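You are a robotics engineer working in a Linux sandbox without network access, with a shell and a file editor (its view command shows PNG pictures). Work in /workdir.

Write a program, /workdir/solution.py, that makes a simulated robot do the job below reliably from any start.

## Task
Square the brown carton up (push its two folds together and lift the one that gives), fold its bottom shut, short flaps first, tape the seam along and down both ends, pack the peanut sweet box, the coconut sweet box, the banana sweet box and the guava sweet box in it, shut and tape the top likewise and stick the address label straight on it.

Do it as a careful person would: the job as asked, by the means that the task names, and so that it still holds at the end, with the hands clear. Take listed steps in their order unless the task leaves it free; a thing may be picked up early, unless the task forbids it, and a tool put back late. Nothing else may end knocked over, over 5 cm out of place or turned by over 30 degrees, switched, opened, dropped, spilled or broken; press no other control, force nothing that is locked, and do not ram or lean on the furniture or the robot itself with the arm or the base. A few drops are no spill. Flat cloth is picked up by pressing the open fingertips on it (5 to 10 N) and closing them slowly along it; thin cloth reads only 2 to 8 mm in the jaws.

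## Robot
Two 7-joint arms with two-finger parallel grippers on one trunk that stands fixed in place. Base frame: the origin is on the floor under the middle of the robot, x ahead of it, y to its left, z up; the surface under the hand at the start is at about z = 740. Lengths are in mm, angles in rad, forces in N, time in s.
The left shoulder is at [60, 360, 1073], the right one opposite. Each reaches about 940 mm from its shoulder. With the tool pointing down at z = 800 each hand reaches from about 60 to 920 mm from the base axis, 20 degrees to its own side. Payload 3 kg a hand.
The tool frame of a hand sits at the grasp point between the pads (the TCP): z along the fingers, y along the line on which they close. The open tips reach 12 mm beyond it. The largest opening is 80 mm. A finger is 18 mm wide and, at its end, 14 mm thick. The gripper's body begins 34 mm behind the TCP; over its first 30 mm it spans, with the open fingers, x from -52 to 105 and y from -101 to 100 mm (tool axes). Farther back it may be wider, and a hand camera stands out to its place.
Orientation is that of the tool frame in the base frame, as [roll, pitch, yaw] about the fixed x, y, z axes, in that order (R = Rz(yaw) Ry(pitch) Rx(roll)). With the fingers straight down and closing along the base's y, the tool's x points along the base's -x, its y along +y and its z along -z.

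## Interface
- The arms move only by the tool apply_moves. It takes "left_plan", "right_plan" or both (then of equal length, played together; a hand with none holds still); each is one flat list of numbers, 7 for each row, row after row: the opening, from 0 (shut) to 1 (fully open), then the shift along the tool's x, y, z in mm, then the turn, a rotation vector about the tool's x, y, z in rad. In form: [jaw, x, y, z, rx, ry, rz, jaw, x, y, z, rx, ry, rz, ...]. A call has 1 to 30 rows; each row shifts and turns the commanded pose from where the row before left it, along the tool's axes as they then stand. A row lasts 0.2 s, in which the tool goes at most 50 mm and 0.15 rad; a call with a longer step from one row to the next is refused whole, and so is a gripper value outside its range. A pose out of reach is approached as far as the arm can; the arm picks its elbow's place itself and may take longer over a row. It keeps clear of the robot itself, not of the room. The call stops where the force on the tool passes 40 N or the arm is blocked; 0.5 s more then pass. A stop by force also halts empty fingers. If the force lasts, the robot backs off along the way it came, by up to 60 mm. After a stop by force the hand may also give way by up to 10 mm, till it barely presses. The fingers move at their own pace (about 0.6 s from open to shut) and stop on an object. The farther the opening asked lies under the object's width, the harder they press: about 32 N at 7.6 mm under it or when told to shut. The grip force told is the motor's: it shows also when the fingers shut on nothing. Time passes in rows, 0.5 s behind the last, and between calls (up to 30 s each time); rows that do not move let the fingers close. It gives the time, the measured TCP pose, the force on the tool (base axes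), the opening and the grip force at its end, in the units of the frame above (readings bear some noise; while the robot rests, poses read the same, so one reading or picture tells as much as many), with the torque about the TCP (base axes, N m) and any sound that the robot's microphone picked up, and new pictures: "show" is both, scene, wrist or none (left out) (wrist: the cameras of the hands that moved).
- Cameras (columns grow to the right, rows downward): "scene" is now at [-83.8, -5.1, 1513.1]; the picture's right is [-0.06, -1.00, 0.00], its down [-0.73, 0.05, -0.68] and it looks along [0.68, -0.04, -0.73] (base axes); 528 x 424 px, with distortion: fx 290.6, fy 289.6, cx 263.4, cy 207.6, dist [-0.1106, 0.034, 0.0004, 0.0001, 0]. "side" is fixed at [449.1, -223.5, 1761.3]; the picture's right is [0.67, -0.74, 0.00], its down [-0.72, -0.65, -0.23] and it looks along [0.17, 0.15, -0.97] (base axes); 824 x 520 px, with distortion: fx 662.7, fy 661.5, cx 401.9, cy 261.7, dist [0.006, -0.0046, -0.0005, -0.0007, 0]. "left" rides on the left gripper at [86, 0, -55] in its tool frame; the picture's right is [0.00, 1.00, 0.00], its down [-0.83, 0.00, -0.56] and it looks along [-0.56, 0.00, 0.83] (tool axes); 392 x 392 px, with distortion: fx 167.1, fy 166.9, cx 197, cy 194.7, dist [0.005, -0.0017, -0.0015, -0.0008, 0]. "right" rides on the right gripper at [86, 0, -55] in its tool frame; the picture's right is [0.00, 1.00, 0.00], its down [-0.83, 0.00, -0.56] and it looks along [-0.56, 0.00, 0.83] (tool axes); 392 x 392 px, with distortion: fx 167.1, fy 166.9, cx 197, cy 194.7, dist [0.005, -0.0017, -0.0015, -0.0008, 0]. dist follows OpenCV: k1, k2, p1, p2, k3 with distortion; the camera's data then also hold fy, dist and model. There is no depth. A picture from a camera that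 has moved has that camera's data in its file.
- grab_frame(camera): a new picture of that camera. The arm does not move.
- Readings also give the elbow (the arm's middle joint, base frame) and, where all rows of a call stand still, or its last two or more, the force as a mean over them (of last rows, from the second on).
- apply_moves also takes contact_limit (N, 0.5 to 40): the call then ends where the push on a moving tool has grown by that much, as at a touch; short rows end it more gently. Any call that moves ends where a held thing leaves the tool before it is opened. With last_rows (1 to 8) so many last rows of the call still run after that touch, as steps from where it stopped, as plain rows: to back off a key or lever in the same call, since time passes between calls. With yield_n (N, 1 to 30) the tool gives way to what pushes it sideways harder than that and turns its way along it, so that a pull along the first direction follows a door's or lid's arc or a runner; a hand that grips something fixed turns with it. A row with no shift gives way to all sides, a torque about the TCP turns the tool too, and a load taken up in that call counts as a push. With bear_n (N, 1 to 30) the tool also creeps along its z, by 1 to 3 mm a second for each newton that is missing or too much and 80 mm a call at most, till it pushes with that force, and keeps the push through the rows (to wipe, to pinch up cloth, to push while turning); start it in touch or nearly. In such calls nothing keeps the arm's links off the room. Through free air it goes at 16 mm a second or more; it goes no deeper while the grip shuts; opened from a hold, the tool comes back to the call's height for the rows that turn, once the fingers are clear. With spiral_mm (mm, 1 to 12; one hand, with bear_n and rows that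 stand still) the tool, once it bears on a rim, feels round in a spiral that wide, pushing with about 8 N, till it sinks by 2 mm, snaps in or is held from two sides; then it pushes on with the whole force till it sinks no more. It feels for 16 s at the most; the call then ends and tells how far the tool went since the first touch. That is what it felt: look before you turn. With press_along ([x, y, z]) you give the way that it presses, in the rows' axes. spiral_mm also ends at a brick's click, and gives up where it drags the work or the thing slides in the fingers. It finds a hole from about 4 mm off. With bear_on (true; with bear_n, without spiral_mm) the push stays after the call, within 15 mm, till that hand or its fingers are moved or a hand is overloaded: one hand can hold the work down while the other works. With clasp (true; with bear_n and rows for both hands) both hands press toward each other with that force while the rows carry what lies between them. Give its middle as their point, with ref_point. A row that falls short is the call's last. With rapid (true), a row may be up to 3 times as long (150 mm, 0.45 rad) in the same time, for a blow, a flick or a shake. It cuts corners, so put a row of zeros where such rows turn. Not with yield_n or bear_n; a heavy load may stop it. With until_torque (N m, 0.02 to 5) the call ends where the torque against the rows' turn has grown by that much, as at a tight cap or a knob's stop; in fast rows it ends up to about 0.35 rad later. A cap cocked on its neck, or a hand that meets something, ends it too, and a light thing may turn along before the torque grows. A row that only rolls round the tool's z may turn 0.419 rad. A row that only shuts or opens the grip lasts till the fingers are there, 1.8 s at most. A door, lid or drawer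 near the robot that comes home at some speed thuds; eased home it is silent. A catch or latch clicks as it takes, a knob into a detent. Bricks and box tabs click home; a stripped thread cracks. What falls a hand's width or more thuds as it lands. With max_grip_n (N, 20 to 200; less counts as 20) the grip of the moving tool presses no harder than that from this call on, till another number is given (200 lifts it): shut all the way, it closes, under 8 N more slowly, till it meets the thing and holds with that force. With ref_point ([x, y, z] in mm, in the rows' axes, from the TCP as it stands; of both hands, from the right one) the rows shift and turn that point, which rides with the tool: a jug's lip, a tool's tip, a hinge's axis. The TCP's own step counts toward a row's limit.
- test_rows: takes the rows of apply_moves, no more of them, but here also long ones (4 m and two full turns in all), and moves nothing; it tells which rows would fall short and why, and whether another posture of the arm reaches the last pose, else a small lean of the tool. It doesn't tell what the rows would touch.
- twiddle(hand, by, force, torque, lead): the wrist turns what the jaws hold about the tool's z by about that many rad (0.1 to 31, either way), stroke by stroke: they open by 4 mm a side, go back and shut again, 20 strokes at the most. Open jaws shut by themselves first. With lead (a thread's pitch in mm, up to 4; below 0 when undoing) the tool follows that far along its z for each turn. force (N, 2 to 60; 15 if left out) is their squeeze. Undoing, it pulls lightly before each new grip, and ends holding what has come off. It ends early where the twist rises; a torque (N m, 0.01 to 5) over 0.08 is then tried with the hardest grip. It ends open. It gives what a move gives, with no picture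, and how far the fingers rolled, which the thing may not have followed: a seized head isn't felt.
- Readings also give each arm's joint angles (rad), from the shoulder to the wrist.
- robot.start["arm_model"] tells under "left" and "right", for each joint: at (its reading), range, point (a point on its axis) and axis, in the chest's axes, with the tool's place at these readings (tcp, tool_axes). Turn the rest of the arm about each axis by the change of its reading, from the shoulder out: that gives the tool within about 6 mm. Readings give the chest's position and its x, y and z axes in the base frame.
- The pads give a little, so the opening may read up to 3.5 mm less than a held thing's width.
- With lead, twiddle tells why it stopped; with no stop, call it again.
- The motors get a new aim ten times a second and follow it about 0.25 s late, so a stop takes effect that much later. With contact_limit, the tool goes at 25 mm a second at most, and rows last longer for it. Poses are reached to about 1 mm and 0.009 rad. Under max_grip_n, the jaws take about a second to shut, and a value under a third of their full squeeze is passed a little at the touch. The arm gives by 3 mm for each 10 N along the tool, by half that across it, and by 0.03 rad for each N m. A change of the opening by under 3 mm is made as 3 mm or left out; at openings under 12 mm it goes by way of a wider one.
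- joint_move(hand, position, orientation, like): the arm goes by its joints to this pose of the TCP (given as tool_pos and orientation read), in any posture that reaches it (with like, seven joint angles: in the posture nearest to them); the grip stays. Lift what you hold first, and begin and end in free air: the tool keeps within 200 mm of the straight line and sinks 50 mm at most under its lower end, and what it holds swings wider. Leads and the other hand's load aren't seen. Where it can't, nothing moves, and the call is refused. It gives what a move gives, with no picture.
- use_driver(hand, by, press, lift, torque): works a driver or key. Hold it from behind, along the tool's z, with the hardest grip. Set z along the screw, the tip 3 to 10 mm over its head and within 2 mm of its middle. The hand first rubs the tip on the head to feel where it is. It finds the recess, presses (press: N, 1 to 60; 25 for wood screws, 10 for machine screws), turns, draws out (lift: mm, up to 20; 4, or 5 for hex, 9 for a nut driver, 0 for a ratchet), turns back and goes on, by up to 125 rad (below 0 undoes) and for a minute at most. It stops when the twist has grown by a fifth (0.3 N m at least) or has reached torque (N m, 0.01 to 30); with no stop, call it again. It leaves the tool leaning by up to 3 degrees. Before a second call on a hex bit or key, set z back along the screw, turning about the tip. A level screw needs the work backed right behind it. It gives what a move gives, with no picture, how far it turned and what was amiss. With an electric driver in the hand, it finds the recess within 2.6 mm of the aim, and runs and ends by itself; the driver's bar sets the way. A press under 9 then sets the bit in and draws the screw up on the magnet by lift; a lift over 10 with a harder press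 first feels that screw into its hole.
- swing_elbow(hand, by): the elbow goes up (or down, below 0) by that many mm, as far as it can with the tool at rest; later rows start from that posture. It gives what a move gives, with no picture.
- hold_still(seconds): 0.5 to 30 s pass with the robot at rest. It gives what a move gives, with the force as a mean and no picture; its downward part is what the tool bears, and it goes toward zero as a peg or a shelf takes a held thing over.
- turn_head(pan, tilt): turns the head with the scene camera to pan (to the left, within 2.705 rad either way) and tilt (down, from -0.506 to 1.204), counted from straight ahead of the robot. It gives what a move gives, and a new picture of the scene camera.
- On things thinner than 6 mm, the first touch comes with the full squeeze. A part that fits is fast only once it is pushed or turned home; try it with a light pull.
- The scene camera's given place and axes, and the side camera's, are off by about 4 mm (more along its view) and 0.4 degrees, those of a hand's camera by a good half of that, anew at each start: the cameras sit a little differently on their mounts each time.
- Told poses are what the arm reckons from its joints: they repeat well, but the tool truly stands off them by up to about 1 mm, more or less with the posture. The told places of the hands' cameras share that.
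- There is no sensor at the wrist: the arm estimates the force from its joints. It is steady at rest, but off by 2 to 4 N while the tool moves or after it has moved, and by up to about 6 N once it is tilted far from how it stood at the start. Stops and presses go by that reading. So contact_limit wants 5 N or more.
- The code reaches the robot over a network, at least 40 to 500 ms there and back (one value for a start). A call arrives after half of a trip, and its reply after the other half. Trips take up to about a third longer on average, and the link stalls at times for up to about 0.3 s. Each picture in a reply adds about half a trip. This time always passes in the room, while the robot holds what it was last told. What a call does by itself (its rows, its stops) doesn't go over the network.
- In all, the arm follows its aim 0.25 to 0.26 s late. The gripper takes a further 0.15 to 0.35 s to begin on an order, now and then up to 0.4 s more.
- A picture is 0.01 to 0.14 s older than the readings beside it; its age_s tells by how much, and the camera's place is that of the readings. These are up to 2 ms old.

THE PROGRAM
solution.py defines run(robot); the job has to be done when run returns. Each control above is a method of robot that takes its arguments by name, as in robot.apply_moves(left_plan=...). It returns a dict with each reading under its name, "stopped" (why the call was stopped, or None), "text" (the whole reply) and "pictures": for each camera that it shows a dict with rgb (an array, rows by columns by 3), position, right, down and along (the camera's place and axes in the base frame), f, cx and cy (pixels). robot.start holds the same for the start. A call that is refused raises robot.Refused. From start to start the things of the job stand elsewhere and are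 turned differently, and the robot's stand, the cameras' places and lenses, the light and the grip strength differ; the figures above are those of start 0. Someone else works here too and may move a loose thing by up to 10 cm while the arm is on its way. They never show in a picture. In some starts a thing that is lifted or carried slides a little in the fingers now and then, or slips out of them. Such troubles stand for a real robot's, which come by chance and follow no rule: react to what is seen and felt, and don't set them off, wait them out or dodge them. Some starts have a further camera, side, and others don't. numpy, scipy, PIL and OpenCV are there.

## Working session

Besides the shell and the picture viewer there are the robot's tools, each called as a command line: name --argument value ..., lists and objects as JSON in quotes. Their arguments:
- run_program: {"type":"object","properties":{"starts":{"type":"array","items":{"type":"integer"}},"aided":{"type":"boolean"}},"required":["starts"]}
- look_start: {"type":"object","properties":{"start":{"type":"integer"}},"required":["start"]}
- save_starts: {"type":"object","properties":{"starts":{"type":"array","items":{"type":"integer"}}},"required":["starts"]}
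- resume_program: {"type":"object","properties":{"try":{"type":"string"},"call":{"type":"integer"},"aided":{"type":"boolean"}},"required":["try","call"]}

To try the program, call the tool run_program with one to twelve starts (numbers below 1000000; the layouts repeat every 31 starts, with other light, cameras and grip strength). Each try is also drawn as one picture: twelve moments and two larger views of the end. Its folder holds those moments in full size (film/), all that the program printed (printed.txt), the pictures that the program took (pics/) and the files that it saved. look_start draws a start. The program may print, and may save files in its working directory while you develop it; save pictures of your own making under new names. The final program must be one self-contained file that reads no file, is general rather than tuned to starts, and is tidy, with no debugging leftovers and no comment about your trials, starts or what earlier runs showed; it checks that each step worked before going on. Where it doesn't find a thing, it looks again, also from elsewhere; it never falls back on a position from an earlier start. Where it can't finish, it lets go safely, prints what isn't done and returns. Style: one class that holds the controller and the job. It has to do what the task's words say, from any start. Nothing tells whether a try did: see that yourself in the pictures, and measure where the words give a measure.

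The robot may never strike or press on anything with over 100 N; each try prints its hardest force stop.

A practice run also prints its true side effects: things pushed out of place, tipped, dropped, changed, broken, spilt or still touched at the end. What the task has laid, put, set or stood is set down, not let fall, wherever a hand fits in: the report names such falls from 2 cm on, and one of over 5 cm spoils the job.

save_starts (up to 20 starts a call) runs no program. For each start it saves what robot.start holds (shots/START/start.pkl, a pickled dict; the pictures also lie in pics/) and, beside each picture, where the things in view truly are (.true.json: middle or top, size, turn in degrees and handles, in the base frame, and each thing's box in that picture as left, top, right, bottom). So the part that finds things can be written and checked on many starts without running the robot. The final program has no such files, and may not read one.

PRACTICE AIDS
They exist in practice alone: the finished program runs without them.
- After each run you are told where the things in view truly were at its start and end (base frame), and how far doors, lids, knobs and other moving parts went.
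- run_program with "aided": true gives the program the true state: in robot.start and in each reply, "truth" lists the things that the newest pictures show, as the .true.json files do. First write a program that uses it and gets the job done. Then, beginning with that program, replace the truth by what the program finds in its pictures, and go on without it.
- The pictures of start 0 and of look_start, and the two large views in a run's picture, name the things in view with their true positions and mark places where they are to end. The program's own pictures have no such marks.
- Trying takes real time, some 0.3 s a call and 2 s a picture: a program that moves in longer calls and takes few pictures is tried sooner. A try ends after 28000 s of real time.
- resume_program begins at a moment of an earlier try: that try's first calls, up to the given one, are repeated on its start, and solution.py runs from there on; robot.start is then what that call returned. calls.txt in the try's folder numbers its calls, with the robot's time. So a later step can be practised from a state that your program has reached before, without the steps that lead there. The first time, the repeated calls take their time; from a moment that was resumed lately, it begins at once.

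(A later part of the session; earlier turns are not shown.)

```bash
cd /workdir; cat src/a_head.py src/a_see.py
```

```text
"""Square, close, tape, pack and label a carton with two arms.

Lengths are in mm, forces in N and angles in degrees; poses are 4 x 4 matrices in the base frame.
"""
from types import SimpleNamespace

import cv2
import numpy as np
from scipy.optimize import minimize
from scipy.spatial.transform import Rotation

HANDS = ('left', 'right')
SIDE = {'left': 1, 'right': -1}
X, Y, UP = np.eye(3)
TABLE = 740.0

# The carton: half its inner length and width, the board, the flaps and their hinges' distance from its middle.
HALF_LENGTH, HALF_WIDTH, BOARD, FLAP = 105.0, 75.0, 3.5, 76.0
LONG_HINGE, SHORT_HINGE = 51.0, 47.0
LID = LONG_HINGE + BOARD / 2
FLAT = (360, 250, 8)

# Squaring up: the fingertips that lift the fold and press on the tube, and how far the carton slides to the right.
HOOK, THUMB, CARRY = np.array([-9, -40, 12]), np.array([-9, 40, 12]), 127

# The tape gun in its own frame: the roller's middle and radius, and where the handle is taken.
ROLLER, ROLLER_RADIUS, GUN_GRIP = np.array([141.4, -49.6, 0.0]), 12.3, (-40, -17.5, 7)
GUN_HEIGHT = TABLE + 29

LABEL, FEEDER = (100, 64), (118, 120, 75)
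SWEETS = {'peanut': (85, 52, 38), 'coconut': (80, 55, 34), 'banana': (88, 48, 30), 'guava': (75, 50, 36)}

# The boxes that the gun and the label on its feeder fill, in their own frames: middle and size.
PARTS = {'gun': {'gun': ((70, -30, 0), (168, 66, 58)), 'roll': ((37, 12, 0), (104, 104, 58)), 'handle': ((-85, -17.5, 0), (136, 24, 36))},
         'label': {'label': ((0, 0, 0), (*LABEL, 2)), 'feeder': ((33, 0, -FEEDER[2] / 2), FEEDER)}}

# Colours relative to the table's: the hues they lie between and their least strength.
COLOURS = {'card': (-72, -28, 0.24), 'tape': (-72, -30, 0.56), 'gun': (-20, 14, 0.5), 'peanut': (-92, -66, 0.7),
           'coconut': (125, 180, 0.28), 'banana': (-150, -98, 0.33), 'guava': (4, 40, 0.33),
           'cream': (-105, -70, 0.27), 'brown': (-70, -20, 0.55)}
BANDS = {'peanut': 'brown', 'coconut': 'white', 'banana': 'cream', 'guava': 'white'}

# The hand's body, block, camera and wrist as boxes in the tool frame.
HAND_PARTS = [((-20, -102, -60), (20, 102, -35)), ((-30, -102, -105), (30, 102, -60)), ((-53, -16, -84), (-30, 16, -46)),
              ((30, -18, -83), (105, 18, -50)), ((-45, -45, -250), (45, 45, -115)), ((-20, -100, -160), (20, -45, -120))]


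class Trouble(Exception):
    """A step did not work."""


def vec(*values):
    return np.array(values, float)


def first(entry):
    return entry[0]


def unit(v):
    return np.asarray(v, float) / np.linalg.norm(v)


def sin(degrees):
    return np.sin(np.radians(degrees))


def cos(degrees):
    return np.cos(np.radians(degrees))


def wrap(degrees, period=360):
    return (degrees + period / 2) % period - period / 2


def heading(v):
    return np.degrees(np.arctan2(v[1], v[0]))


def spin(axis, degrees):
    return cv2.Rodrigues(np.radians(degrees) * np.asarray(axis, float))[0]


def aim(z, x):
    """The orientation with this z axis and its x axis as near to x as can be."""
    z = unit(z)
    x = unit(x - z * (x @ z))
    return np.column_stack([x, np.cross(z, x), z])


def tool(yaw=0.0, pitch=0.0):
    """The fingers pointing down and pitched toward the heading yaw, the camera behind them."""
    return spin(UP, yaw) @ spin(Y, -pitch) @ aim(-UP, -X)


def pose(point, orientation=np.eye(3)):
    frame = np.eye(4)
    frame[:3, :3], frame[:3, 3] = orientation, point
    return frame


def place(frame, points):
    return np.asarray(points, float) @ frame[:3, :3].T + frame[:3, 3]


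def shift(frame, by):
    return pose(frame[:3, 3] + by, frame[:3, :3])


def turn_about(frame, point, axis, degrees):
    rotation = spin(axis, degrees)
    return pose(point + rotation @ (frame[:3, 3] - point), rotation @ frame[:3, :3])


def turn_between(a, b):
    return Rotation.from_matrix(a[:3, :3].T @ b[:3, :3]).as_rotvec()


def yaw_of(frame):
    """The heading of a tool's pose once its fingers are swung straight down."""
    swing = Rotation.align_vectors([-UP], [frame[:3, 2]])[0]
    return heading(swing.apply(-frame[:3, 0]))


def shoulder(hand):
    return vec(60, 360 * SIDE[hand], 1073)


def slack(hand, frame):
    """How much farther the arm could stretch in this pose of its tool."""
    back = shoulder(hand) - place(frame, (0, 0, -210))
    return 715 - np.linalg.norm(back - 88 * unit(back - frame[:3, 2] * (back @ frame[:3, 2])))


def lattice(low, high, pitch=14):
    """Points spread over the faces of a box."""
    axes = [np.linspace(a, b, int(np.ceil((b - a) / pitch)) + 1) for a, b in zip(low, high)]
    points = np.stack(np.meshgrid(*axes), -1).reshape(-1, 3)
    return points[((points == low) | (points == high)).any(1)]


def footprint(frame, length, width):
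    """Points that fill a rectangle on the table."""
    xs, ys = (np.linspace(-half, half, int(half // 14) + 2) for half in (length / 2, width / 2))
    return place(level(*frame[:2, 3], heading(frame[:3, 0]), TABLE + 10), [(x, y, 0) for x in xs for y in ys])


def finger_points(jaw):
    return vec(*[(x, side * (40 * jaw + y), z) for x in (-9, 0, 9) for side in (-1, 1)
                 for z, thickness in ((12, 14), (0, 16), (-12, 19), (-24, 24), (-35, 26)) for y in (0, thickness)])


def box_distance(points, frame, size):
    """How far the nearest of the points lies outside a box; below zero inside it."""
    beyond = np.abs((points - frame[:3, 3]) @ frame[:3, :3]) - np.divide(size, 2)
    return (np.linalg.norm(np.maximum(beyond, 0), axis=-1) + np.minimum(beyond.max(-1), 0)).min()


def touching(orientation, point, normal, gap=0.0):
    """The tool's pose in which the fingertips just meet, at this point, a face with this outward normal."""
    tips = vec(*[(x, y, 12) for x in (-9, 9) for y in (-13 - gap / 2, 13 + gap / 2)]) @ orientation.T
    depth = tips @ normal
    return pose(point - tips[depth < depth.min() + 1.5].mean(0), orientation)


def on_flap(hinge, inward, angle, radius):
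    """A point on the outer face of a flap that is folded inward by angle, and that face's normal."""
    normal = sin(angle) * UP - cos(angle) * inward
    return hinge + radius * (cos(angle) * UP + sin(angle) * inward) + BOARD / 2 * normal, normal


def look_pose(point, yaw, lean, distance):
    """The tool's pose in which its camera sees point, clear of the fingers, along a line that leans toward yaw."""
    orientation = tool(yaw, lean - 12)
    return pose(point - distance * tool(yaw, lean)[:, 2] - orientation @ vec(86, 0, -55), orientation)


def gun_frame(roller, down, travel):
    """The gun's frame with its roller at this point, pointing along down and taping along travel."""
    y = -aim(down, travel)[:, 0]
    axes = np.column_stack([unit(down), y, np.cross(unit(down), y)])
    return pose(roller - axes @ ROLLER, axes)

def ramp(value, middle, width):
    return np.clip((value - middle) / width + 0.5, 0, 1)


def corners(size, middle=(0, 0, 0)):
    return vec(*[(x, y, z) for x in (-0.5, 0.5) for y in (-0.5, 0.5) for z in (-0.5, 0.5)]) * size + middle


def level(x, y, yaw, z=TABLE):
    return pose((x, y, z), spin(UP, yaw))


def project(view, points):
    """The pixels of points and their depths."""
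    image = points @ view.matrix[:, :3].T + view.matrix[:, 3]
    return image[..., :2] / np.maximum(image[..., 2:], 15), image[..., 2]


def from_above(view, image, xs, ys, z):
    """An image of the view redrawn on a level grid, rows along x and columns along y."""
    grid = np.stack(np.broadcast_arrays(xs[:, None], ys[None], z), -1)
    return cv2.remap(np.float32(image * view.seen), np.float32(project(view, grid)[0]), None, cv2.INTER_LINEAR)


def in_sight(view, shape):
    """The share of a shape's corners that the view shows."""
    columns, rows = np.int32(project(view, np.vstack(shape))[0]).T
    inside = (columns >= 0) & (columns < view.seen.shape[1]) & (rows >= 0) & (rows < view.seen.shape[0])
    return view.seen[rows[inside], columns[inside]].sum() / len(rows)


def colour(view, name):
    """How much each pixel shows the named colour, from 0 to 1."""
    if name == 'white':
        return ramp(view.light, 0.42, 0.25) * (1 - ramp(view.strength, 0.4, 0.15))
    if name in ('dark', 'black'):
        return 1 - ramp(view.light, -0.4 if name == 'dark' else -0.6, 0.25)
    if name == 'table':
        return (1 - ramp(view.strength, 0.09, 0.05)) * (1 - ramp(np.abs(view.light), 0.4, 0.15))
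    low, high, least = COLOURS[name]
    return ramp(view.hue, low, 6) * (1 - ramp(view.hue, high, 6)) * ramp(view.strength, least, 0.6 * least)


def evidence(view, names):
    """From 1 where a pixel shows one of the colours to -1 where it shows none; 0 where it is hidden."""
    shown = np.max([colour(view, name) for name in names], 0)
    shown = cv2.morphologyEx(shown, cv2.MORPH_CLOSE, np.ones((3, 3), np.uint8))
    return (2 * shown - 1) * view.seen


def outline_score(views, names, shapes, margin):
    """A function that tells how well a shape (convex sets of points) near these shapes matches the colours, up to 1."""
    around = np.vstack([part + margin * way for shape in shapes for part in shape for way in (X, -X, Y, -Y)])
    crops = []
    for view in views:
        pixels = project(view, around)[0]
        low, high = np.clip([pixels.min(0) - 3, pixels.max(0) + 4], 0, view.seen.shape[::-1]).astype(int)
        if (high - low).min() > 4:
            zoom = int(np.clip(420 // (high - low).max(), 1, 4))
            crop = evidence(view, names)[low[1]:high[1], low[0]:high[0]]
            crops.append((view, low - 0.5 + 0.5 / zoom, zoom, cv2.resize(np.float32(crop), None, fx=zoom, fy=zoom)))

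    def covered(shape):
        for view, origin, zoom, crop in crops:
            mask = np.zeros(crop.shape, np.uint8)
            for part in shape:
                pixels = (project(view, part)[0] - origin) * zoom * 16
                cv2.fillConvexPoly(mask, cv2.convexHull(np.int32(np.round(pixels))), 1, shift=4)
            yield cv2.mean(crop, mask)[0], cv2.countNonZero(mask) / zoom ** 2

    area = max(30, sum(count for _, count in covered(shapes[0])))
    return lambda shape: sum(mean * count for mean, count in covered(shape)) / area


def fit(views, names, shape, starts, steps, margin=35):
    """The numbers with which shape best matches the colours, searched from the best starts, and the match."""
    starts, steps = np.array(starts, float), np.array(steps, float)
    score = outline_score(views, names, [shape(*start) for start in starts], margin)

    def improve(numbers, scale):
        simplex = np.vstack([numbers / steps, numbers / steps + scale * np.eye(len(steps))])
        options = {'initial_simplex': simplex, 'xatol': 0.03 * scale, 'fatol': 1, 'maxfev': 70 * len(steps)}
        found = minimize(lambda scaled: -score(shape(*scaled * steps)), simplex[0], method='Nelder-Mead', options=options)
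        return found.x * steps, -found.fun

    starts = sorted(starts, key=lambda start: -score(shape(*start)))[:3]
    best = max((improve(start, 1) for start in starts), key=lambda found: found[1])[0]
    best = improve(improve(best, -0.6)[0], 0.3)[0]
    return best, outline_score(views, names, [shape(*best)], 5)(shape(*best))


def box_shape(size, z):
    return lambda x, y, yaw: [place(level(x, y, yaw, z), corners(size))]


def gun_shape(x, y, yaw):
    """The red parts of the lying tape gun: its handle and the hub of its roll."""
    hub = vec(*[(35.5 + 35 * cos(angle), 11 + 35 * sin(angle), 26) for angle in range(0, 360, 20)])
    return [place(level(x, y, yaw, GUN_HEIGHT), part) for part in (corners((127, 20, 26), (-87.5, -17, 0)), hub)]


def tube_shape(x, y, yaw, angle):
    """The carton lying open on a long wall, its short walls at angle to the table."""
    lean = HALF_WIDTH * cos(angle)
    section = [(side * (HALF_LENGTH + BOARD) + top * lean, BOARD + (top + 1) * HALF_WIDTH * sin(angle) + top * BOARD)
               for side in (-1, 1) for top in (-1, 1)]
    return [place(level(x, y, yaw), [(along, end * (LONG_HINGE + FLAP), z) for along, z in section for end in (-1, 1)])]


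def carton_shape(height):
    """The standing carton with its middle at this height and its upper flaps folded inward by their angles."""
    outer = vec(HALF_LENGTH + BOARD, HALF_WIDTH + BOARD, 0)
    body = corners(2 * outer + (height - TABLE + LONG_HINGE) * UP, (TABLE - height + LONG_HINGE) / 2 * UP)

    def shape(x, y, yaw, left=90, right=90, near=90, far=90):
        parts = [body]
        for outward, angle, hinge in ((Y, left, LONG_HINGE), (-Y, right, LONG_HINGE), (-X, near, SHORT_HINGE), (X, far, SHORT_HINGE)):
            root = outward * (outer - BOARD / 2) + hinge * UP
            edge = np.cross(UP, outward) * (outer - BOARD - 1)
            angle = min(angle, 90)
            tip, normal = FLAP * (cos(angle) * UP - sin(angle) * outward), sin(angle) * UP + cos(angle) * outward
            parts.append(root + tip / 2 + corners((1, 2, BOARD)) @ vec(tip, edge, normal))
        frame = level(x, y, yaw, height)
        return [place(frame, part) for part in parts]

    return shape
```

```bash
cd /workdir; cat src/c_motion.py src/d_look.py
```

```text
class CartonPacker:
    """The controller and the job."""

    def __init__(self, robot):
        self.robot = robot
        self.reading = {}
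        self.heard = []
        self.take(robot.start)
        self.target = {hand: self.measured(hand) for hand in HANDS}
        self.jaw = {hand: 1.0 for hand in HANDS}
        self.hand_points = np.vstack([lattice(*part) for part in HAND_PARTS])
        self.load = {hand: np.empty((0, 3)) for hand in HANDS}
        self.things = {}
        self.greys = {}
        self.mounts = {hand: [] for hand in HANDS}
        self.places = {}
        self.loose = list(SWEETS)
        self.edge = 500.0

    # ---------------------------------------------------------------- moving

    def take(self, reply):
        self.reading.update(reply)
        if reply.get('heard'):
            self.heard += [sound.strip() for sound in str(reply['heard']).split(',')]
        return reply

    def measured(self, hand):
        turn = Rotation.from_euler('xyz', self.reading[hand + '_orientation'])
        return pose(self.reading[hand + '_tool_pos'], turn.as_matrix())

    def force(self, hand):
        return np.array(self.reading[hand + '_contact_force'])

    def gap(self, hand):
        return self.reading[hand + '_finger_gap']

    def clearance(self, hand, frame, jaw, spare=()):
        """The least distance from the hand and its load to the things on the table, and the nearest thing."""
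        body = place(frame, self.hand_points)
        points = np.vstack([body, place(frame, finger_points(jaw)), place(frame, self.load[hand])])
        distances = [(box_distance(points, *box), name) for name, box in self.things.items() if name not in spare]
        return min(distances + [(body[:, 2].min() - TABLE, 'table')])

    def interpolate(self, ways, step, turn):
        """Cuts ways of poses or (pose, opening) pairs, played together, into rows of (pose, opening).

        The rows are short wherever a hand is low enough to meet something.
        """
        now = {hand: (self.target[hand], self.jaw[hand]) for hand in ways}
        rows = {hand: [] for hand in ways}
        for index in range(max(map(len, ways.values()))):
            legs = {}
            for hand, way in ways.items():
                entry = way[min(index, len(way) - 1)]
                goal, jaw = entry if isinstance(entry, tuple) else (entry, now[hand][1])
                start = now[hand][0]
                goal = start if goal is None else goal
                legs[hand] = (start, goal[:3, 3] - start[:3, 3], turn_between(start, goal), jaw)
                now[hand] = (goal, jaw)
            length = max(np.linalg.norm(leg[1]) for leg in legs.values())
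            angle = max(np.degrees(np.linalg.norm(leg[2])) for leg in legs.values())
            part, height = 0.0, min(leg[0][2, 3] for leg in legs.values())
            while part < 1 - 1e-9:
                short = min(step, np.interp(height - TABLE, [95, 140], [10, step]))
                part += (1 - part) / np.ceil((1 - part) * max(length / short, angle / turn, 1) - 1e-6)
                for hand, (start, travel, rotation, jaw) in legs.items():
                    turned = start[:3, :3] @ cv2.Rodrigues(rotation * part)[0]
                    rows[hand].append((pose(start[:3, 3] + travel * part, turned), jaw))
                height = min(sequence[-1][0][2, 3] for sequence in rows.values())
        return rows

    def plans(self, rows):
        plans = {}
        for hand, sequence in rows.items():
            before, numbers = self.target[hand], []
            for frame, jaw in sequence:
                travel = before[:3, :3].T @ (frame[:3, 3] - before[:3, 3])
                numbers += [jaw, *travel, *turn_between(before, frame)]
                before = frame
            plans[hand + '_plan'] = [float(number) for number in numbers]
        return plans

    @staticmethod
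    def ways(left, right):
        given = {'left': left, 'right': right}
        return {hand: way if isinstance(way, list) else [way] for hand, way in given.items() if way is not None}

    def falls_short(self, plans):
        text = self.robot.test_rows(**plans)['text']
        return text if 'fall short' in text else None

    def reachable(self, left=None, right=None):
        rows = self.interpolate(self.ways(left, right), 2000, 100)
        return not self.falls_short(self.plans(rows))

    def move(self, left=None, right=None, step=45.0, turn=8.0, spare=(), **options):
        """Takes the hands along their ways; tells whether they went on to the end.

        Only the things named in spare may be touched.
        """
        rows = self.interpolate(self.ways(left, right), step, turn)
        for hand, sequence in rows.items():
            least = min(1, self.clearance(hand, self.target[hand], self.jaw[hand], spare)[0] - 1)
            distance, name = min(self.clearance(hand, *row, spare) for row in sequence)
            if distance < least:
                raise Trouble(f'the {hand} hand would meet the {name}')
        for index in range(0, len(next(iter(rows.values()))), 30):
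            batch = {hand: sequence[index:index + 30] for hand, sequence in rows.items()}
            plans = self.plans(batch)
            short = self.falls_short(plans)
            if short:
                raise Trouble('out of reach: ' + short)
            reply = self.take(self.robot.apply_moves(**plans, **options))
            for hand, sequence in batch.items():
                self.target[hand], self.jaw[hand] = sequence[-1]
            if reply['stopped']:
                self.target.update({hand: self.measured(hand) for hand in batch})
                if 'contact_limit' in options:
                    return False
                raise Trouble('stopped: ' + str(reply['stopped']))
        return True

    def way_to(self, hand, goal, jaw=None, height=1020.0):
        """A way up, across and down to goal on which the wrist stays within its range."""
        start = self.target[hand]
        ends = [shift(frame, max(0, height - frame[2, 3]) * UP) for frame in (start, goal)]
        ends = [shift(end, max(0, 15 - slack(hand, end)) * unit((shoulder(hand) - end[:3, 3]) * (1, 1, 0))) for end in ends]
        yaws = [wrap(yaw_of(frame) + 45) - 45 for frame in (start, goal)]
        parts = np.linspace(0, 1, int(abs(yaws[1] - yaws[0]) // 100) + 2)[1:-1]
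        between = [pose((1 - p) * ends[0][:3, 3] + p * ends[1][:3, 3], tool(np.interp(p, [0, 1], yaws))) for p in parts]
        return [ends[0], *between, (ends[1], self.jaw[hand] if jaw is None else jaw), goal]

    def nudge(self, hand, by, **options):
        return self.move(**{hand: shift(self.target[hand], by)}, **options)

    def grip(self, hand, jaw, **options):
        self.move(**{hand: [(None, jaw)] * 3}, **options)
        return self.gap(hand)

    def wait(self, seconds):
        self.take(self.robot.hold_still(seconds=seconds))

    def picture(self, camera):
        return self.take(self.robot.grab_frame(camera=camera))['pictures'][camera]

    def park(self, *hands):
        """Raises the hands, takes them to their own sides and sets the arms in their usual posture."""
        ways = {}
        for hand in hands:
            lifted = shift(self.target[hand], max(0, 1020 - self.target[hand][2, 3]) * UP)
            ways[hand] = [lifted, pose((430, 400 * SIDE[hand] - 60, 1060), tool())]
        self.move(**ways)
        for hand in hands:
            usual = vec(0.15 * SIDE[hand] - 0.15, -0.5, 0, 2.6, 0, 1.05, 0.15 * SIDE[hand] - 0.15)
            if np.abs(self.reading[hand + '_joint angles'] - usual).max() > 0.5:
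                self.take(self.robot.joint_move(hand=hand, position=self.target[hand][:3, 3].tolist(),
                                                orientation=[np.pi, 0.0, np.pi], like=usual.tolist()))


    # ---------------------------------------------------------------- seeing

    def view(self, camera):
        """A new picture, freed of distortion, with its colours taken relative to the table's."""
        picture = self.picture(camera)
        lens = vec((picture['f'], 0, picture['cx'] - 0.5), (0, picture['fy'], picture['cy'] - 0.5), (0, 0, 1))
        axes, position = vec(picture['right'], picture['down'], picture['along']), vec(*picture['position'])
        if camera in HANDS:
            position += self.measured(camera)[:3, :3] @ self.mount(camera)
        view = SimpleNamespace(matrix=lens @ np.column_stack([axes, -axes @ position]), position=position, focal=picture['f'])
        image = cv2.undistort(np.float32(picture['rgb']) + 4, lens, vec(*picture.get('dist', [0] * 5)))
        view.seen = cv2.erode(np.uint8(image.min(2) > 3.9), np.ones((3, 3), np.uint8))
        self.hide_arms(view)
        logs = np.log(np.maximum(image, 4))
        logs = logs - self.table_colour(camera, view, logs)
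        red, blue = logs[..., 0] - logs[..., 1], logs[..., 2] - logs[..., 1]
        view.hue, view.strength = np.degrees(np.arctan2(blue, red)), np.hypot(red, blue)
        view.light = logs.max(2)
        return view

    def calibrate(self, hand, view):
        """Learns from the black pads of the open fingers how the hand's camera sits on its mount."""
        frame, view = self.measured(hand), SimpleNamespace(**vars(view))
        pads = [corners((17, 8.5, 19), (1.5, side * (self.gap(hand) / 2 + 3.8), -0.7)) for side in (-1, 1)]
        view.seen = np.ones_like(view.seen)
        view.seen[int(project(view, place(frame, (9, 0, -9)))[0][1]):] = 0
        offset, match = fit([view], ['black'], lambda *by: [place(frame, pad - by) for pad in pads], [(0, 0, 0)], (2, 2, 2), 15)
        if match > 0.2 and np.abs(offset).max() < 11:
            self.mounts[hand].append(self.mount(hand) + offset)

    def mount(self, hand):
        return np.median(self.mounts[hand] or [(0, 0, 0)], 0)

    def hide_arms(self, view):
        for hand in HANDS:
            frame, elbow = self.measured(hand), vec(*self.reading[hand + '_elbow'])
            body = place(frame, self.hand_points)
            arm = np.vstack([np.linspace(place(frame, (0, 0, -230)), elbow, 14), np.linspace(elbow, shoulder(hand), 8)])
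            groups = ((body[np.linalg.norm(body - view.position, axis=1) > 50], 9), (arm, 80),
                      (place(frame, finger_points(self.gap(hand) / 80)), 7))
            for points, radius in groups:
                for pixel, depth in zip(*project(view, points)):
                    if depth > 2 * radius:
                        cv2.circle(view.seen, np.int32(pixel).tolist(), int(view.focal * radius / depth + 1), 0, -1)

    def table_colour(self, camera, view, logs):
        """The logarithm of the table's colour in this picture."""
        xs, ys = np.arange(self.edge + 20, self.edge + 450, 8), np.arange(-700, 300, 8.0)
        samples = np.stack([from_above(view, image, xs, ys, TABLE).ravel() for image in (*logs.transpose(2, 0, 1), 1)], 1)
        samples = samples[samples[:, 3] > 0.999, :3]
        table = self.greys.get(camera, np.log([100.0, 103.0, 108.0]))
        for reach in (0.2, 0.12, 0.08):
            tint = samples - table
            near = np.ptp(tint, axis=1) < reach
            if near.sum() > 100:
                table = np.median(samples[near], 0)
        self.greys[camera] = table
        return np.float32(table)

    def find_surroundings(self, view):
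        """Finds the table's front and left edges and the foot of the poster."""
        def step(profile):
            return np.argmax(np.convolve(profile, [1] * 10 + [-1] * 10, 'valid')) + 10

        table = colour(view, 'table')
        xs, ys = np.arange(160, 680, 4.0), np.arange(-300, 300, 8.0)
        self.edge = xs[step(from_above(view, table, xs, ys, TABLE - 25).mean(1))]
        xs, ys = self.edge + np.arange(40, 400, 8.0), np.arange(720, 200, -4.0)
        self.left_edge = ys[step(from_above(view, table, xs, ys, TABLE).mean(0))]
        xs, ys = self.edge + np.arange(350, 700, 4.0), np.arange(-500, -120, 8.0)
        white = from_above(view, colour(view, 'white'), xs, ys, TABLE).mean(1)
        foot = xs[np.argmax(white > 0.2)] if white.max() > 0.2 else xs[-1]
        board = pose((foot - 25, -280, TABLE), spin(Y, 24))
        self.things['poster'] = (shift(board, board[:3, :3] @ (40, 0, 150)), (80, 680, 310))

    def brightest(self, views, name, z, size, near):
        """The place on the table, or within 140 mm of the point near, with the most of a thing's colour."""
        xs, ys = np.arange(self.edge, self.things['poster'][0][0, 3] - (140 if name == 'label' else 60), 5.0), np.arange(-850, 560, 5.0)

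        def share(view, shade):
            return cv2.GaussianBlur(from_above(view, colour(view, shade), xs, ys, z), None, size / 15)

        if name == 'label':
            heat = np.max([np.minimum(share(view, 'white'), share(view, 'dark')) for view in views], 0)
        else:
            heat = np.max([share(view, name) for view in views], 0)
        if near is not None:
            heat *= np.hypot(xs[:, None] - near[0], ys - near[1]) < 140
        row, column = np.unravel_index(heat.argmax(), heat.shape)
        return vec(xs[row], ys[column])

    def recognise(self, name, views, near=None):
        """Looks for a thing that lies on the table; notes its place and tells whether it was there."""
        spots = [(0, 0, 0)]
        if name in SWEETS:
            z = TABLE + SWEETS[name][2] / 2
            colours, shape, yaws = [name, BANDS[name]], box_shape(SWEETS[name], z), range(0, 180, 30)
            spot = self.brightest(views, name, z + 10, 70, near)
        elif name == 'label':
            z = TABLE + FEEDER[2]
            colours, shape, yaws = ['white'], box_shape((*LABEL, 0), z), (-30, 0, 30)
            spot = self.brightest(views, name, z, 100, near)
        elif name == 'gun':
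            z, spots = GUN_HEIGHT, [(35, 12, 0), (-45, -15, 0), (-85, -17, 0)]
            colours, shape, yaws = ['gun'], gun_shape, range(0, 360, 15)
            spot = self.brightest(views, name, z + 15, 120, near)
        else:
            z = TABLE
            colours, shape, yaws = ['card'], box_shape(FLAT, z + 5), range(0, 180, 15)
            spot = self.brightest(views, 'card', z, 300, near)
        starts = [(*(spot - (spin(UP, yaw) @ own)[:2]), yaw) for yaw in yaws for own in spots]
        (x, y, yaw), match = fit(views, colours, shape, starts, (8, 8, 8))
        self.match = match
        if match < 0.4 or max(in_sight(view, shape(x, y, yaw)) for view in views) < 0.7:
            return False
        frame = level(x, y, wrap(yaw, 180) if name == 'label' else yaw, z)
        if name == 'flat':
            frame = max((frame, level(x, y, yaw + 180)), key=lambda turned: self.slot_depth(views, turned))
        self.note_place(name, frame)
        return True

    def note_place(self, name, frame):
        self.places[name] = frame
        parts = {name: ((0, 0, 0), SWEETS[name])} if name in SWEETS else PARTS.get(name, {})
        self.things.update({part: (frame @ pose(middle), size) for part, (middle, size) in parts.items()})

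    @staticmethod
    def slot_depth(views, flat):
        """How dark the flat carton is where the slots beside its upper short panel should be."""
        slots = vec(*[[(x, side * y, 11) for side in (-1, 1) for y in range(60, 120, 4)] for x in range(-40, -19, 2)])
        pixels = [np.float32(project(view, place(flat, slots))[0]) for view in views]
        return -sum(cv2.remap(view.light, at, None, cv2.INTER_LINEAR).mean(1).min() for view, at in zip(views, pixels))

    def look_at(self, hand, point, distance=340):
        """A view of point from above."""
        yaw = np.clip(heading(point - shoulder(hand)), -45, 45)
        poses = [look_pose(point, yaw, lean, distance) for lean in (12, 20, 28, 36, 44)]
        goal = max(poses, key=lambda frame: min(slack(hand, frame), 25))
        self.move(**{hand: self.way_to(hand, shift(goal, max(0, 1020 - goal[2, 3]) * UP), 1.0)})
        view = self.view(hand)
        self.calibrate(hand, view)
        return view

    def overviews(self):
        """Yields views of the whole table: first from the head, then from the hands."""
        self.move(**{hand: self.way_to(hand, pose((380, 560 * SIDE[hand], 1100), tool())) for hand in HANDS})
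        for pan, tilt in ((-0.15, 0.8), (0.2, 0.9), (-0.5, 0.9)):
            self.take(self.robot.turn_head(pan=pan, tilt=tilt))
            yield self.view('scene')
        for hand, y in (('left', 300), ('left', 0), ('right', -550), ('right', -250)):
            for ahead in (100, 300):
                view = self.look_at(hand, vec(self.edge + ahead, y, TABLE), 420)
                self.park(hand)
                yield view

    def search(self, names):
        missing = list(names)
        for view in self.overviews():
            missing = [name for name in missing if not self.recognise(name, [view])]
            if not missing:
                return
        raise Trouble('not found: ' + ', '.join(missing))

    def find(self, name):
        """Looks closely at a thing on the table, and at the boxes around it, and gives its frame."""
        hand = 'right' if name in ('flat', 'gun') else 'left'
        for _ in range(4):
            before = self.places[name][:3, 3]
            view = self.look_at(hand, before, 400 if name == 'flat' else 340)
            for other in self.loose:
                if other != name and in_sight(view, [place(self.places[other], corners(SWEETS[other]))]) == 1:
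                    self.recognise(other, [view], self.places[other][:3, 3])
            if not self.recognise(name, [view], before):
                self.search([name])
            elif np.linalg.norm(self.places[name][:3, 3] - before) < 60:
                return self.places[name]
        raise Trouble(f'the {name} cannot be seen clearly')

    def survey(self):
        view = next(self.overviews())
        self.find_surroundings(view)
        self.find_surroundings(self.view('scene'))
        self.search(['flat', 'gun', 'label', *SWEETS])
        for name in ('gun', 'flat'):
            self.find(name)
        self.park('right')
        for name in (*SWEETS, 'label'):
            self.find(name)

    def carton_views(self, hands):
        """Views of the carton from its sides, with the other things blanked out."""
        middle = vec(*self.centre[:2], 840)
        self.move(**{hand: self.way_to(hand, look_pose(middle, -70 * SIDE[hand], 46, 430), height=1050) for hand in hands})
        views = [self.view(hand) for hand in hands]
        for view in views:
            for name in {'roll', 'gun', 'peanut'} & set(self.things):
                frame, size = self.things[name]
                pixels, depths = project(view, place(frame, corners(size)))
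                if depths.min() > 100:
                    cv2.fillConvexPoly(view.seen, cv2.convexHull(np.int32(pixels)), 0)
        return views

    def fit_carton(self, hands, shape, yaw, angles):
        """Fits a shape of the carton around its last place; gives its heading and angles."""
        for _ in range(3):
            views = self.carton_views(hands)
            starts = [(self.centre[0] + x, self.centre[1] + y, yaw, *angles) for x in (0, -70, 70) for y in (0, -70, 70)]
            (x, y, yaw, *found), match = fit(views, ['card'], shape, starts, (6, 6, 3, *[10] * len(angles)))
            moved, self.centre = np.hypot(x - self.centre[0], y - self.centre[1]), vec(x, y, self.centre[2])
            self.match = match
            if match > 0.6 and moved < 60:
                return yaw, found
        raise Trouble('the carton does not stand as it should')

    def find_carton(self, *hands):
        """Finds the standing carton and the angles of its upper flaps."""
        yaw, angles = self.fit_carton(hands or HANDS, carton_shape(self.centre[2]), heading(self.along), self.flaps)
        self.along, self.flaps = spin(UP, yaw) @ X, list(np.minimum(angles, 90))
```

```bash
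cd /workdir; cat src/d_square.py src/f_late.py
```

```text
    # ---------------------------------------------------------------- squaring the carton up

    def room(self, points):
        """How far the points stay from the feeder, the gun and the poster."""
        return min(box_distance(points, *box) for name, box in self.things.items() if name not in SWEETS)

    def in_the_way(self, points):
        return [name for name in self.loose if box_distance(points, *self.things[name]) < 8]

    def choose_spots(self):
        """Settles where the carton stands and where it is squared up: in reach, and with few boxes in the way."""
        def merit(points, spare_reach, cleared=()):
            return min(self.room(points), spare_reach, 20) - 4 * len(set(self.in_the_way(points)) - set(cleared))

        def low(frame):
            points = place(frame, self.hand_points)
            return points[points[:, 2] < TABLE + FEEDER[2] + 20]

        def standing(x, y):
            self.centre = vec(x, y, 0)
            palms = [low(self.palm(hand, quarter, angle, away, 0)) for hand in HANDS
                     for quarter in (0, 1) for angle in (0, 30, 60, 90) for away in (-5, 20)]
            points = np.vstack([footprint(level(x, y, 0), 240, 190), footprint(level(x, y, 0), 190, 250), *palms])
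            return merit(points, 815 - np.hypot(x - 5, y - 360)) - abs(x - max(560, self.edge + 110)) / 20, (x, y), points

        def lying(x, y):
            flat = level(x, y, -90)
            _, left, right, opened = self.squaring_poses(flat)
            pairs = [(left(-118, 1), right(270, 4)), *map(opened, (35, 42, 50, 58, 65, 95))]
            poses = [entry for pair in pairs for entry in zip(HANDS, pair)] + [('left', shift(pairs[-1][0], 25 * Y))]
            tube = vec(x, y + HALF_WIDTH - CARRY)
            stops = [tube, np.maximum(tube, (575, -260)), self.spot]
            points = np.vstack([footprint(shift(flat, -10 * Y), 440, 260), *[low(frame) for _, frame in poses],
                                *[footprint(level(*at, 0), 260, 240) for a, b in zip(stops, stops[1:]) for at in np.linspace(a, b, 3)]])
            effort = np.linalg.norm(flat[:2, 3] - self.places['flat'][:2, 3]) / 50 + 6 * (x < 560)
            return merit(points, min(slack(*entry) for entry in poses), self.in_the_way(standing_points)) - effort, flat, stops[1], points

        self.along, least = X, max(505, self.edge + 85)
        _, self.spot, standing_points = max((standing(x, y) for x in least + np.arange(0, 61, 15) for y in range(-270, -59, 15)), key=first)
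        xs = np.arange(max(440, self.edge + 85), max(600, self.edge + 161), 25)
        _, self.flat_spot, self.tube_spot, points = max((lying(x, y) for x in xs for y in range(-380, -119, 20)), key=first)
        self.reserved = np.vstack([points, standing_points])
        print('spots', self.flat_spot[:2, 3], self.spot, self.room(points), self.room(standing_points), self.in_the_way(self.reserved))

    def flat_way(self, start, goal):
        """The frames along which the flat carton slides to goal, clear of the feeder, the gun and the poster."""
        outline = lattice(vec(-184, -127, 5), vec(184, 127, 5.1), 30)
        outline = outline[(np.abs(outline[:, :2]) == (184, 127)).any(1) & (outline[:, 2] == 5)]
        yaw, turn = heading(start[:3, 0]), wrap(heading(goal[:3, 0]) - heading(start[:3, 0]))
        ends = vec((*start[:2, 3], yaw), (*goal[:2, 3], yaw + turn))

        def frames(stops):
            return [level(*numbers) for a, b in zip(stops, stops[1:])
                    for numbers in np.linspace(a, b, int(np.abs((b - a) / (20, 20, 6)).max()) + 2)[1:]]

        def merit(way):
            points = np.vstack([place(frame, outline) for frame in way[1:]])
            return min(self.room(points), 15) - len(way) / 5

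        middle = ends.mean(0)
        vias = [(x, y) for x in middle[0] + np.arange(-120, 121, 40) for y in middle[1] + np.arange(-120, 121, 40) if x > self.edge + 50]
        stops = [[ends[0], vec(*via, yaw + a * turn), vec(*via, yaw + b * turn), ends[1]]
                 for via in vias for a, b in ((0, 1), (0, 0), (1, 1), (0.5, 0.5))]
        return max(([start, *frames(way)] for way in [ends, *stops]), key=merit)

    def drag(self, way, height):
        """Presses the right fingertips on the middle of the carton and slides it along the table by these frames."""
        turn = wrap(heading(way[-1][:3, 0]) - heading(way[0][:3, 0]))
        touch = np.linalg.inv(way[0]) @ pose(way[0][:3, 3] + (height + 12) * UP, tool(-turn / 2 - abs(turn) / 4))
        self.move(right=self.way_to('right', shift(way[0] @ touch, 25 * UP), 1.0))
        self.move(right=shift(way[0] @ touch, -4 * UP), step=3)
        print('press', self.force('right'))
        way = [*way[1:], way[-1] @ pose((0, 0, 0), spin(UP, 0.08 * turn + np.clip(0.6 * turn, -4, 4)))]
        self.move(right=[shift(frame @ touch, -4 * UP) for frame in way], step=10, turn=4)
        print('slid', self.force('right'))
        self.nudge('right', 60 * UP)

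    def lay_flat(self):
        """Slides the flat carton to where it is squared, with its bottom flaps toward the robot."""
        for _ in range(8):
            flat = self.find('flat')
            way = self.flat_way(flat, self.flat_spot)
            needed = np.vstack([self.reserved, *[footprint(frame, 370, 260) for frame in way[2::2]]])
            if self.in_the_way(needed):
                self.clear_boxes(np.vstack([needed, footprint(flat, 370, 260)]), self.in_the_way(needed))
            elif np.linalg.norm(flat[:2, 3] - self.flat_spot[:2, 3]) < 12 and abs(wrap(heading(flat[:3, 0]) + 90)) < 4:
                return flat
            else:
                self.drag(way, 9)
        raise Trouble('the flat carton does not slide')

    def squaring_poses(self, flat):
        """Functions that give the hands' poses for squaring up the flat carton, in the frame of its lower long wall."""
        frame, yaw, wall = shift(flat, -HALF_WIDTH * flat[:3, 0]), heading(flat[:3, 0]), 2 * HALF_WIDTH

        def left(x, z, pitch=0.0):
            orientation = tool(yaw, pitch)
            return pose(place(frame, (x, 0, z + 18 * sin(pitch))) - orientation @ (-9, 0, 12), orientation)

        def right(x, z, tilt=15, finger=HOOK):
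            orientation = spin(frame[:3, 0], -tilt) @ tool(yaw + 135)
            return pose(place(frame, (x, 20 if finger is HOOK else -36, z)) - orientation @ finger, orientation)

        def opened(angle):
            """Both hands with the short walls at angle; the left one keeps its body off the rising wall."""
            squeeze, carry = np.interp(angle, [10, 25, 40], [14, 1, 0]), np.interp(angle, [25, 65], [0, CARRY])
            pitch = np.interp(angle, [35, 65], [0, 22])
            body = place(np.linalg.inv(frame) @ left(-HALF_LENGTH, 1, pitch), self.hand_points)
            body = body[body[:, 2] < wall]
            depth = ((body[:, 0] + HALF_LENGTH) * sin(angle) - (body[:, 2] - BOARD) * cos(angle) + BOARD).max() / sin(angle)
            return (left(-HALF_LENGTH - max(0, depth) * (angle > 45) + squeeze + carry, np.interp(angle, [15, 25], [1, 3]), pitch),
                    right(HALF_LENGTH + wall * cos(angle) + BOARD * sin(angle) - squeeze + carry, max(4, wall * sin(angle) - 5)))

        return frame, left, right, opened

    def square_up(self):
        """Pushes the folds together, lifts the right one, and bends the open tube past square so that it stays."""
        frame, left, right, opened = self.squaring_poses(self.lay_flat())
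        wall = 2 * HALF_WIDTH

        def both(angles, step):
            lefts, rights = zip(*map(opened, angles))
            self.move(left=list(lefts), right=list(rights), step=step)
            print(angles[-1], self.force('left'), self.force('right'))

        self.move(left=self.way_to('left', left(-115, 25), 0.75), right=self.way_to('right', right(267, 25), 1.0))
        self.move(left=left(-115, 1), right=right(267, 4), step=6)
        self.move(left=left(-91, 0.5), right=right(241, 4), step=3)
        print('squeeze', self.force('left'), self.force('right'))
        self.move(right=[opened(5)[1], opened(10)[1]], step=2)
        both((15, 20, 25), 4)
        both(range(30, 96, 5), 10)
        x = place(np.linalg.inv(frame) @ self.target['right'], THUMB)[0]
        self.move(right=right(x, 151.5, 8, THUMB), step=3, turn=3)
        self.note('pressed')
        self.move(left=[shift(self.target['left'], -out * frame[:3, 0] + up * UP) for out, up in ((15, 0), (60, 60), (160, 200))])
        self.move(right=right(x, 152, -4, THUMB), turn=4)

        def top(angle, lead, depth):
            return right(x + wall * (cos(angle) - cos(92)) - lead, 2 * BOARD + wall * sin(angle) - depth, -4, THUMB)

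        self.move(right=[top(a, np.interp(a, [90, 105], [0, 4]), np.interp(a, [100, 134], [5, 1])) for a in np.linspace(92, 134, 8)], step=16)
        self.note('over')
        self.wait(20)
        self.move(right=[top(angle, 0, 0) for angle in np.linspace(134, 88, 8)] + [top(88, 0, -40)], step=16)
        self.centre = place(frame, (CARRY, 0, HALF_WIDTH + BOARD))
        self.tube_yaw = heading(frame[:3, 0])

    def find_tube(self):
        self.tube_yaw, (angle,) = self.fit_carton(HANDS, tube_shape, self.tube_yaw, [85])
        print('tube', self.centre, self.tube_yaw, angle, self.match)
        return level(*self.centre[:2], self.tube_yaw, self.centre[2]), angle

    @staticmethod
    def pinch(frame, hinge, inward):
        """The pose in which the right hand pinches a long flap; hinge and the way toward it are given in frame."""
        return frame @ pose(hinge - 66 * inward, aim(cos(25) * inward + sin(25) * X, cos(25) * X - sin(25) * inward))

    def stand_up(self):
        """Takes the lying tube by its upper bottom flap and stands it on its top flaps, its length pointing ahead."""
        for attempt in range(3):
            tube, angle = self.find_tube()
            self.park(*HANDS)
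            grasp = self.pinch(tube, vec(HALF_WIDTH * cos(angle), -LONG_HINGE, HALF_WIDTH * sin(angle) + 1.5), cos(22) * Y - sin(22) * UP)
            ready = shift(grasp, -28 * tube[:3, 1])
            approach = [*self.way_to('right', shift(ready, 45 * UP), 1.0), ready, grasp]
            tipping = [shift(turn_about(grasp, self.centre, -tube[:3, 0], turn), np.interp(turn, [0, 15, 45], [0, 45, 75]) * UP)
                       for turn in (5, 10, 15, 30, 45, 60, 70)]
            if self.reachable(right=approach + tipping):
                break
            goal = level(self.tube_spot[0] + 15 * attempt, self.tube_spot[1] + 15 * attempt, -90)
            self.drag([level(*tube[:2, 3], self.tube_yaw), goal], 2 * BOARD + 2 * HALF_WIDTH * sin(angle))
            self.centre[:2] = goal[:2, 3]
        self.note('lying')
        self.move(right=approach[:-2])
        self.move(right=approach[-2:], step=20)
        print('gap', self.grip('right', 0, max_grip_n=200))
        self.move(right=tipping, step=15, turn=4)
        self.note('hanging')
        self.centre, self.along, self.flaps = vec(*self.spot, TABLE + LONG_HINGE + FLAP), X, [0, 0, 0, 0]
        standing = level(*self.spot, 180, self.centre[2])
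        down = shift(self.pinch(standing, vec(0, HALF_WIDTH + BOARD / 2, LONG_HINGE), -UP), -10 * X)
        self.move(right=[shift(turn_about(down, self.centre, UP, turn), 20 * UP) for turn in (60, 30, 0)], step=20, turn=5)
        self.note('above')
        self.move(right=shift(down, 5 * UP), step=4)
        self.grip('right', 0.5)
        self.move(right=self.target['right'] @ pose((0, 0, -70)))

    # ---------------------------------------------------------------- turning over, packing

    def palm(self, hand, quarter, angle, away, clear):
        """The pose in which a hand clasps the carton by its long wall, at angle into its first or second quarter turn.

        The fingertips only hold on card while they are nearly square to it.
        """
        start, lean, along, up = ((180, -10, -55, 33), (270, 14, -66, 43))[quarter]
        across = np.cross(UP, self.along)
        inward = -SIDE[hand] * across
        outline = vec(*[(x, 0, z) for x in (-108.5, 108.5) for z in (-LID, LONG_HINGE + FLAP)])
        orientation = spin(across, start + angle) @ aim(cos(lean) * inward - sin(lean) * UP, UP)
        middle = vec(*self.centre[:2], TABLE + clear - (outline @ spin(Y, start + angle).T)[:, 2].min())
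        point = middle + spin(across, angle) @ (along * self.along + up * UP) - inward * (HALF_WIDTH + BOARD + away)
        return pose(point - orientation @ vec(9 * np.sign(lean), 0, 12), orientation)

    def turn_over(self):
        """Tips the carton away from the robot in two quarter turns."""
        def both(*stages, **options):
            self.move(**{hand: [self.palm(hand, quarter, *stage) for stage in stages] for hand in HANDS}, **options)

        self.find_carton()
        for quarter, press in ((0, -5), (1, -8)):
            self.move(**{hand: (self.palm(hand, quarter, 0, 40, 60), 0.65) for hand in HANDS})
            both((0, 25, 0), (0, 10, 0))
            both((0, press, 0), step=3)
            self.note('clasped')
            both(*[(angle, press, 10) for angle in range(0, 91, 10)], step=15, turn=5)
            self.note('tipped')
            both((90, press, 0), (90, 4, 0), step=3)
            both((90, 20, 0), (90, 40, 60))
        self.park(*HANDS)
        self.centre[2], self.flaps = TABLE + LID, [0, 0, 0, 0]

    def spread_flaps(self):
        """Bends both long flaps outward so that the hands can dip between them."""
        self.find_carton()
        across = np.cross(UP, self.along)

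        def push(hand, angle):
            outward = SIDE[hand] * across
            point, normal = on_flap(self.centre + HALF_WIDTH * outward + LONG_HINGE * UP, outward, angle, 56)
            orientation = aim(-cos(25) * UP - sin(25) * outward, outward)
            return pose(point - orientation @ vec(9, 0, 12), orientation)

        self.move(**{h: [(shift(push(h, -20), 70 * UP), 0.6), push(h, -20)] for h in HANDS})
        self.move(**{h: [push(h, angle) for angle in range(-10, 81, 10)] for h in HANDS}, step=6)
        self.note('spread')
        self.wait(3)
        self.move(**{h: [push(h, 60), push(h, 40), shift(push(h, 30), 120 * UP)] for h in HANDS}, step=20)
        self.flaps[:2] = -42, -42
```

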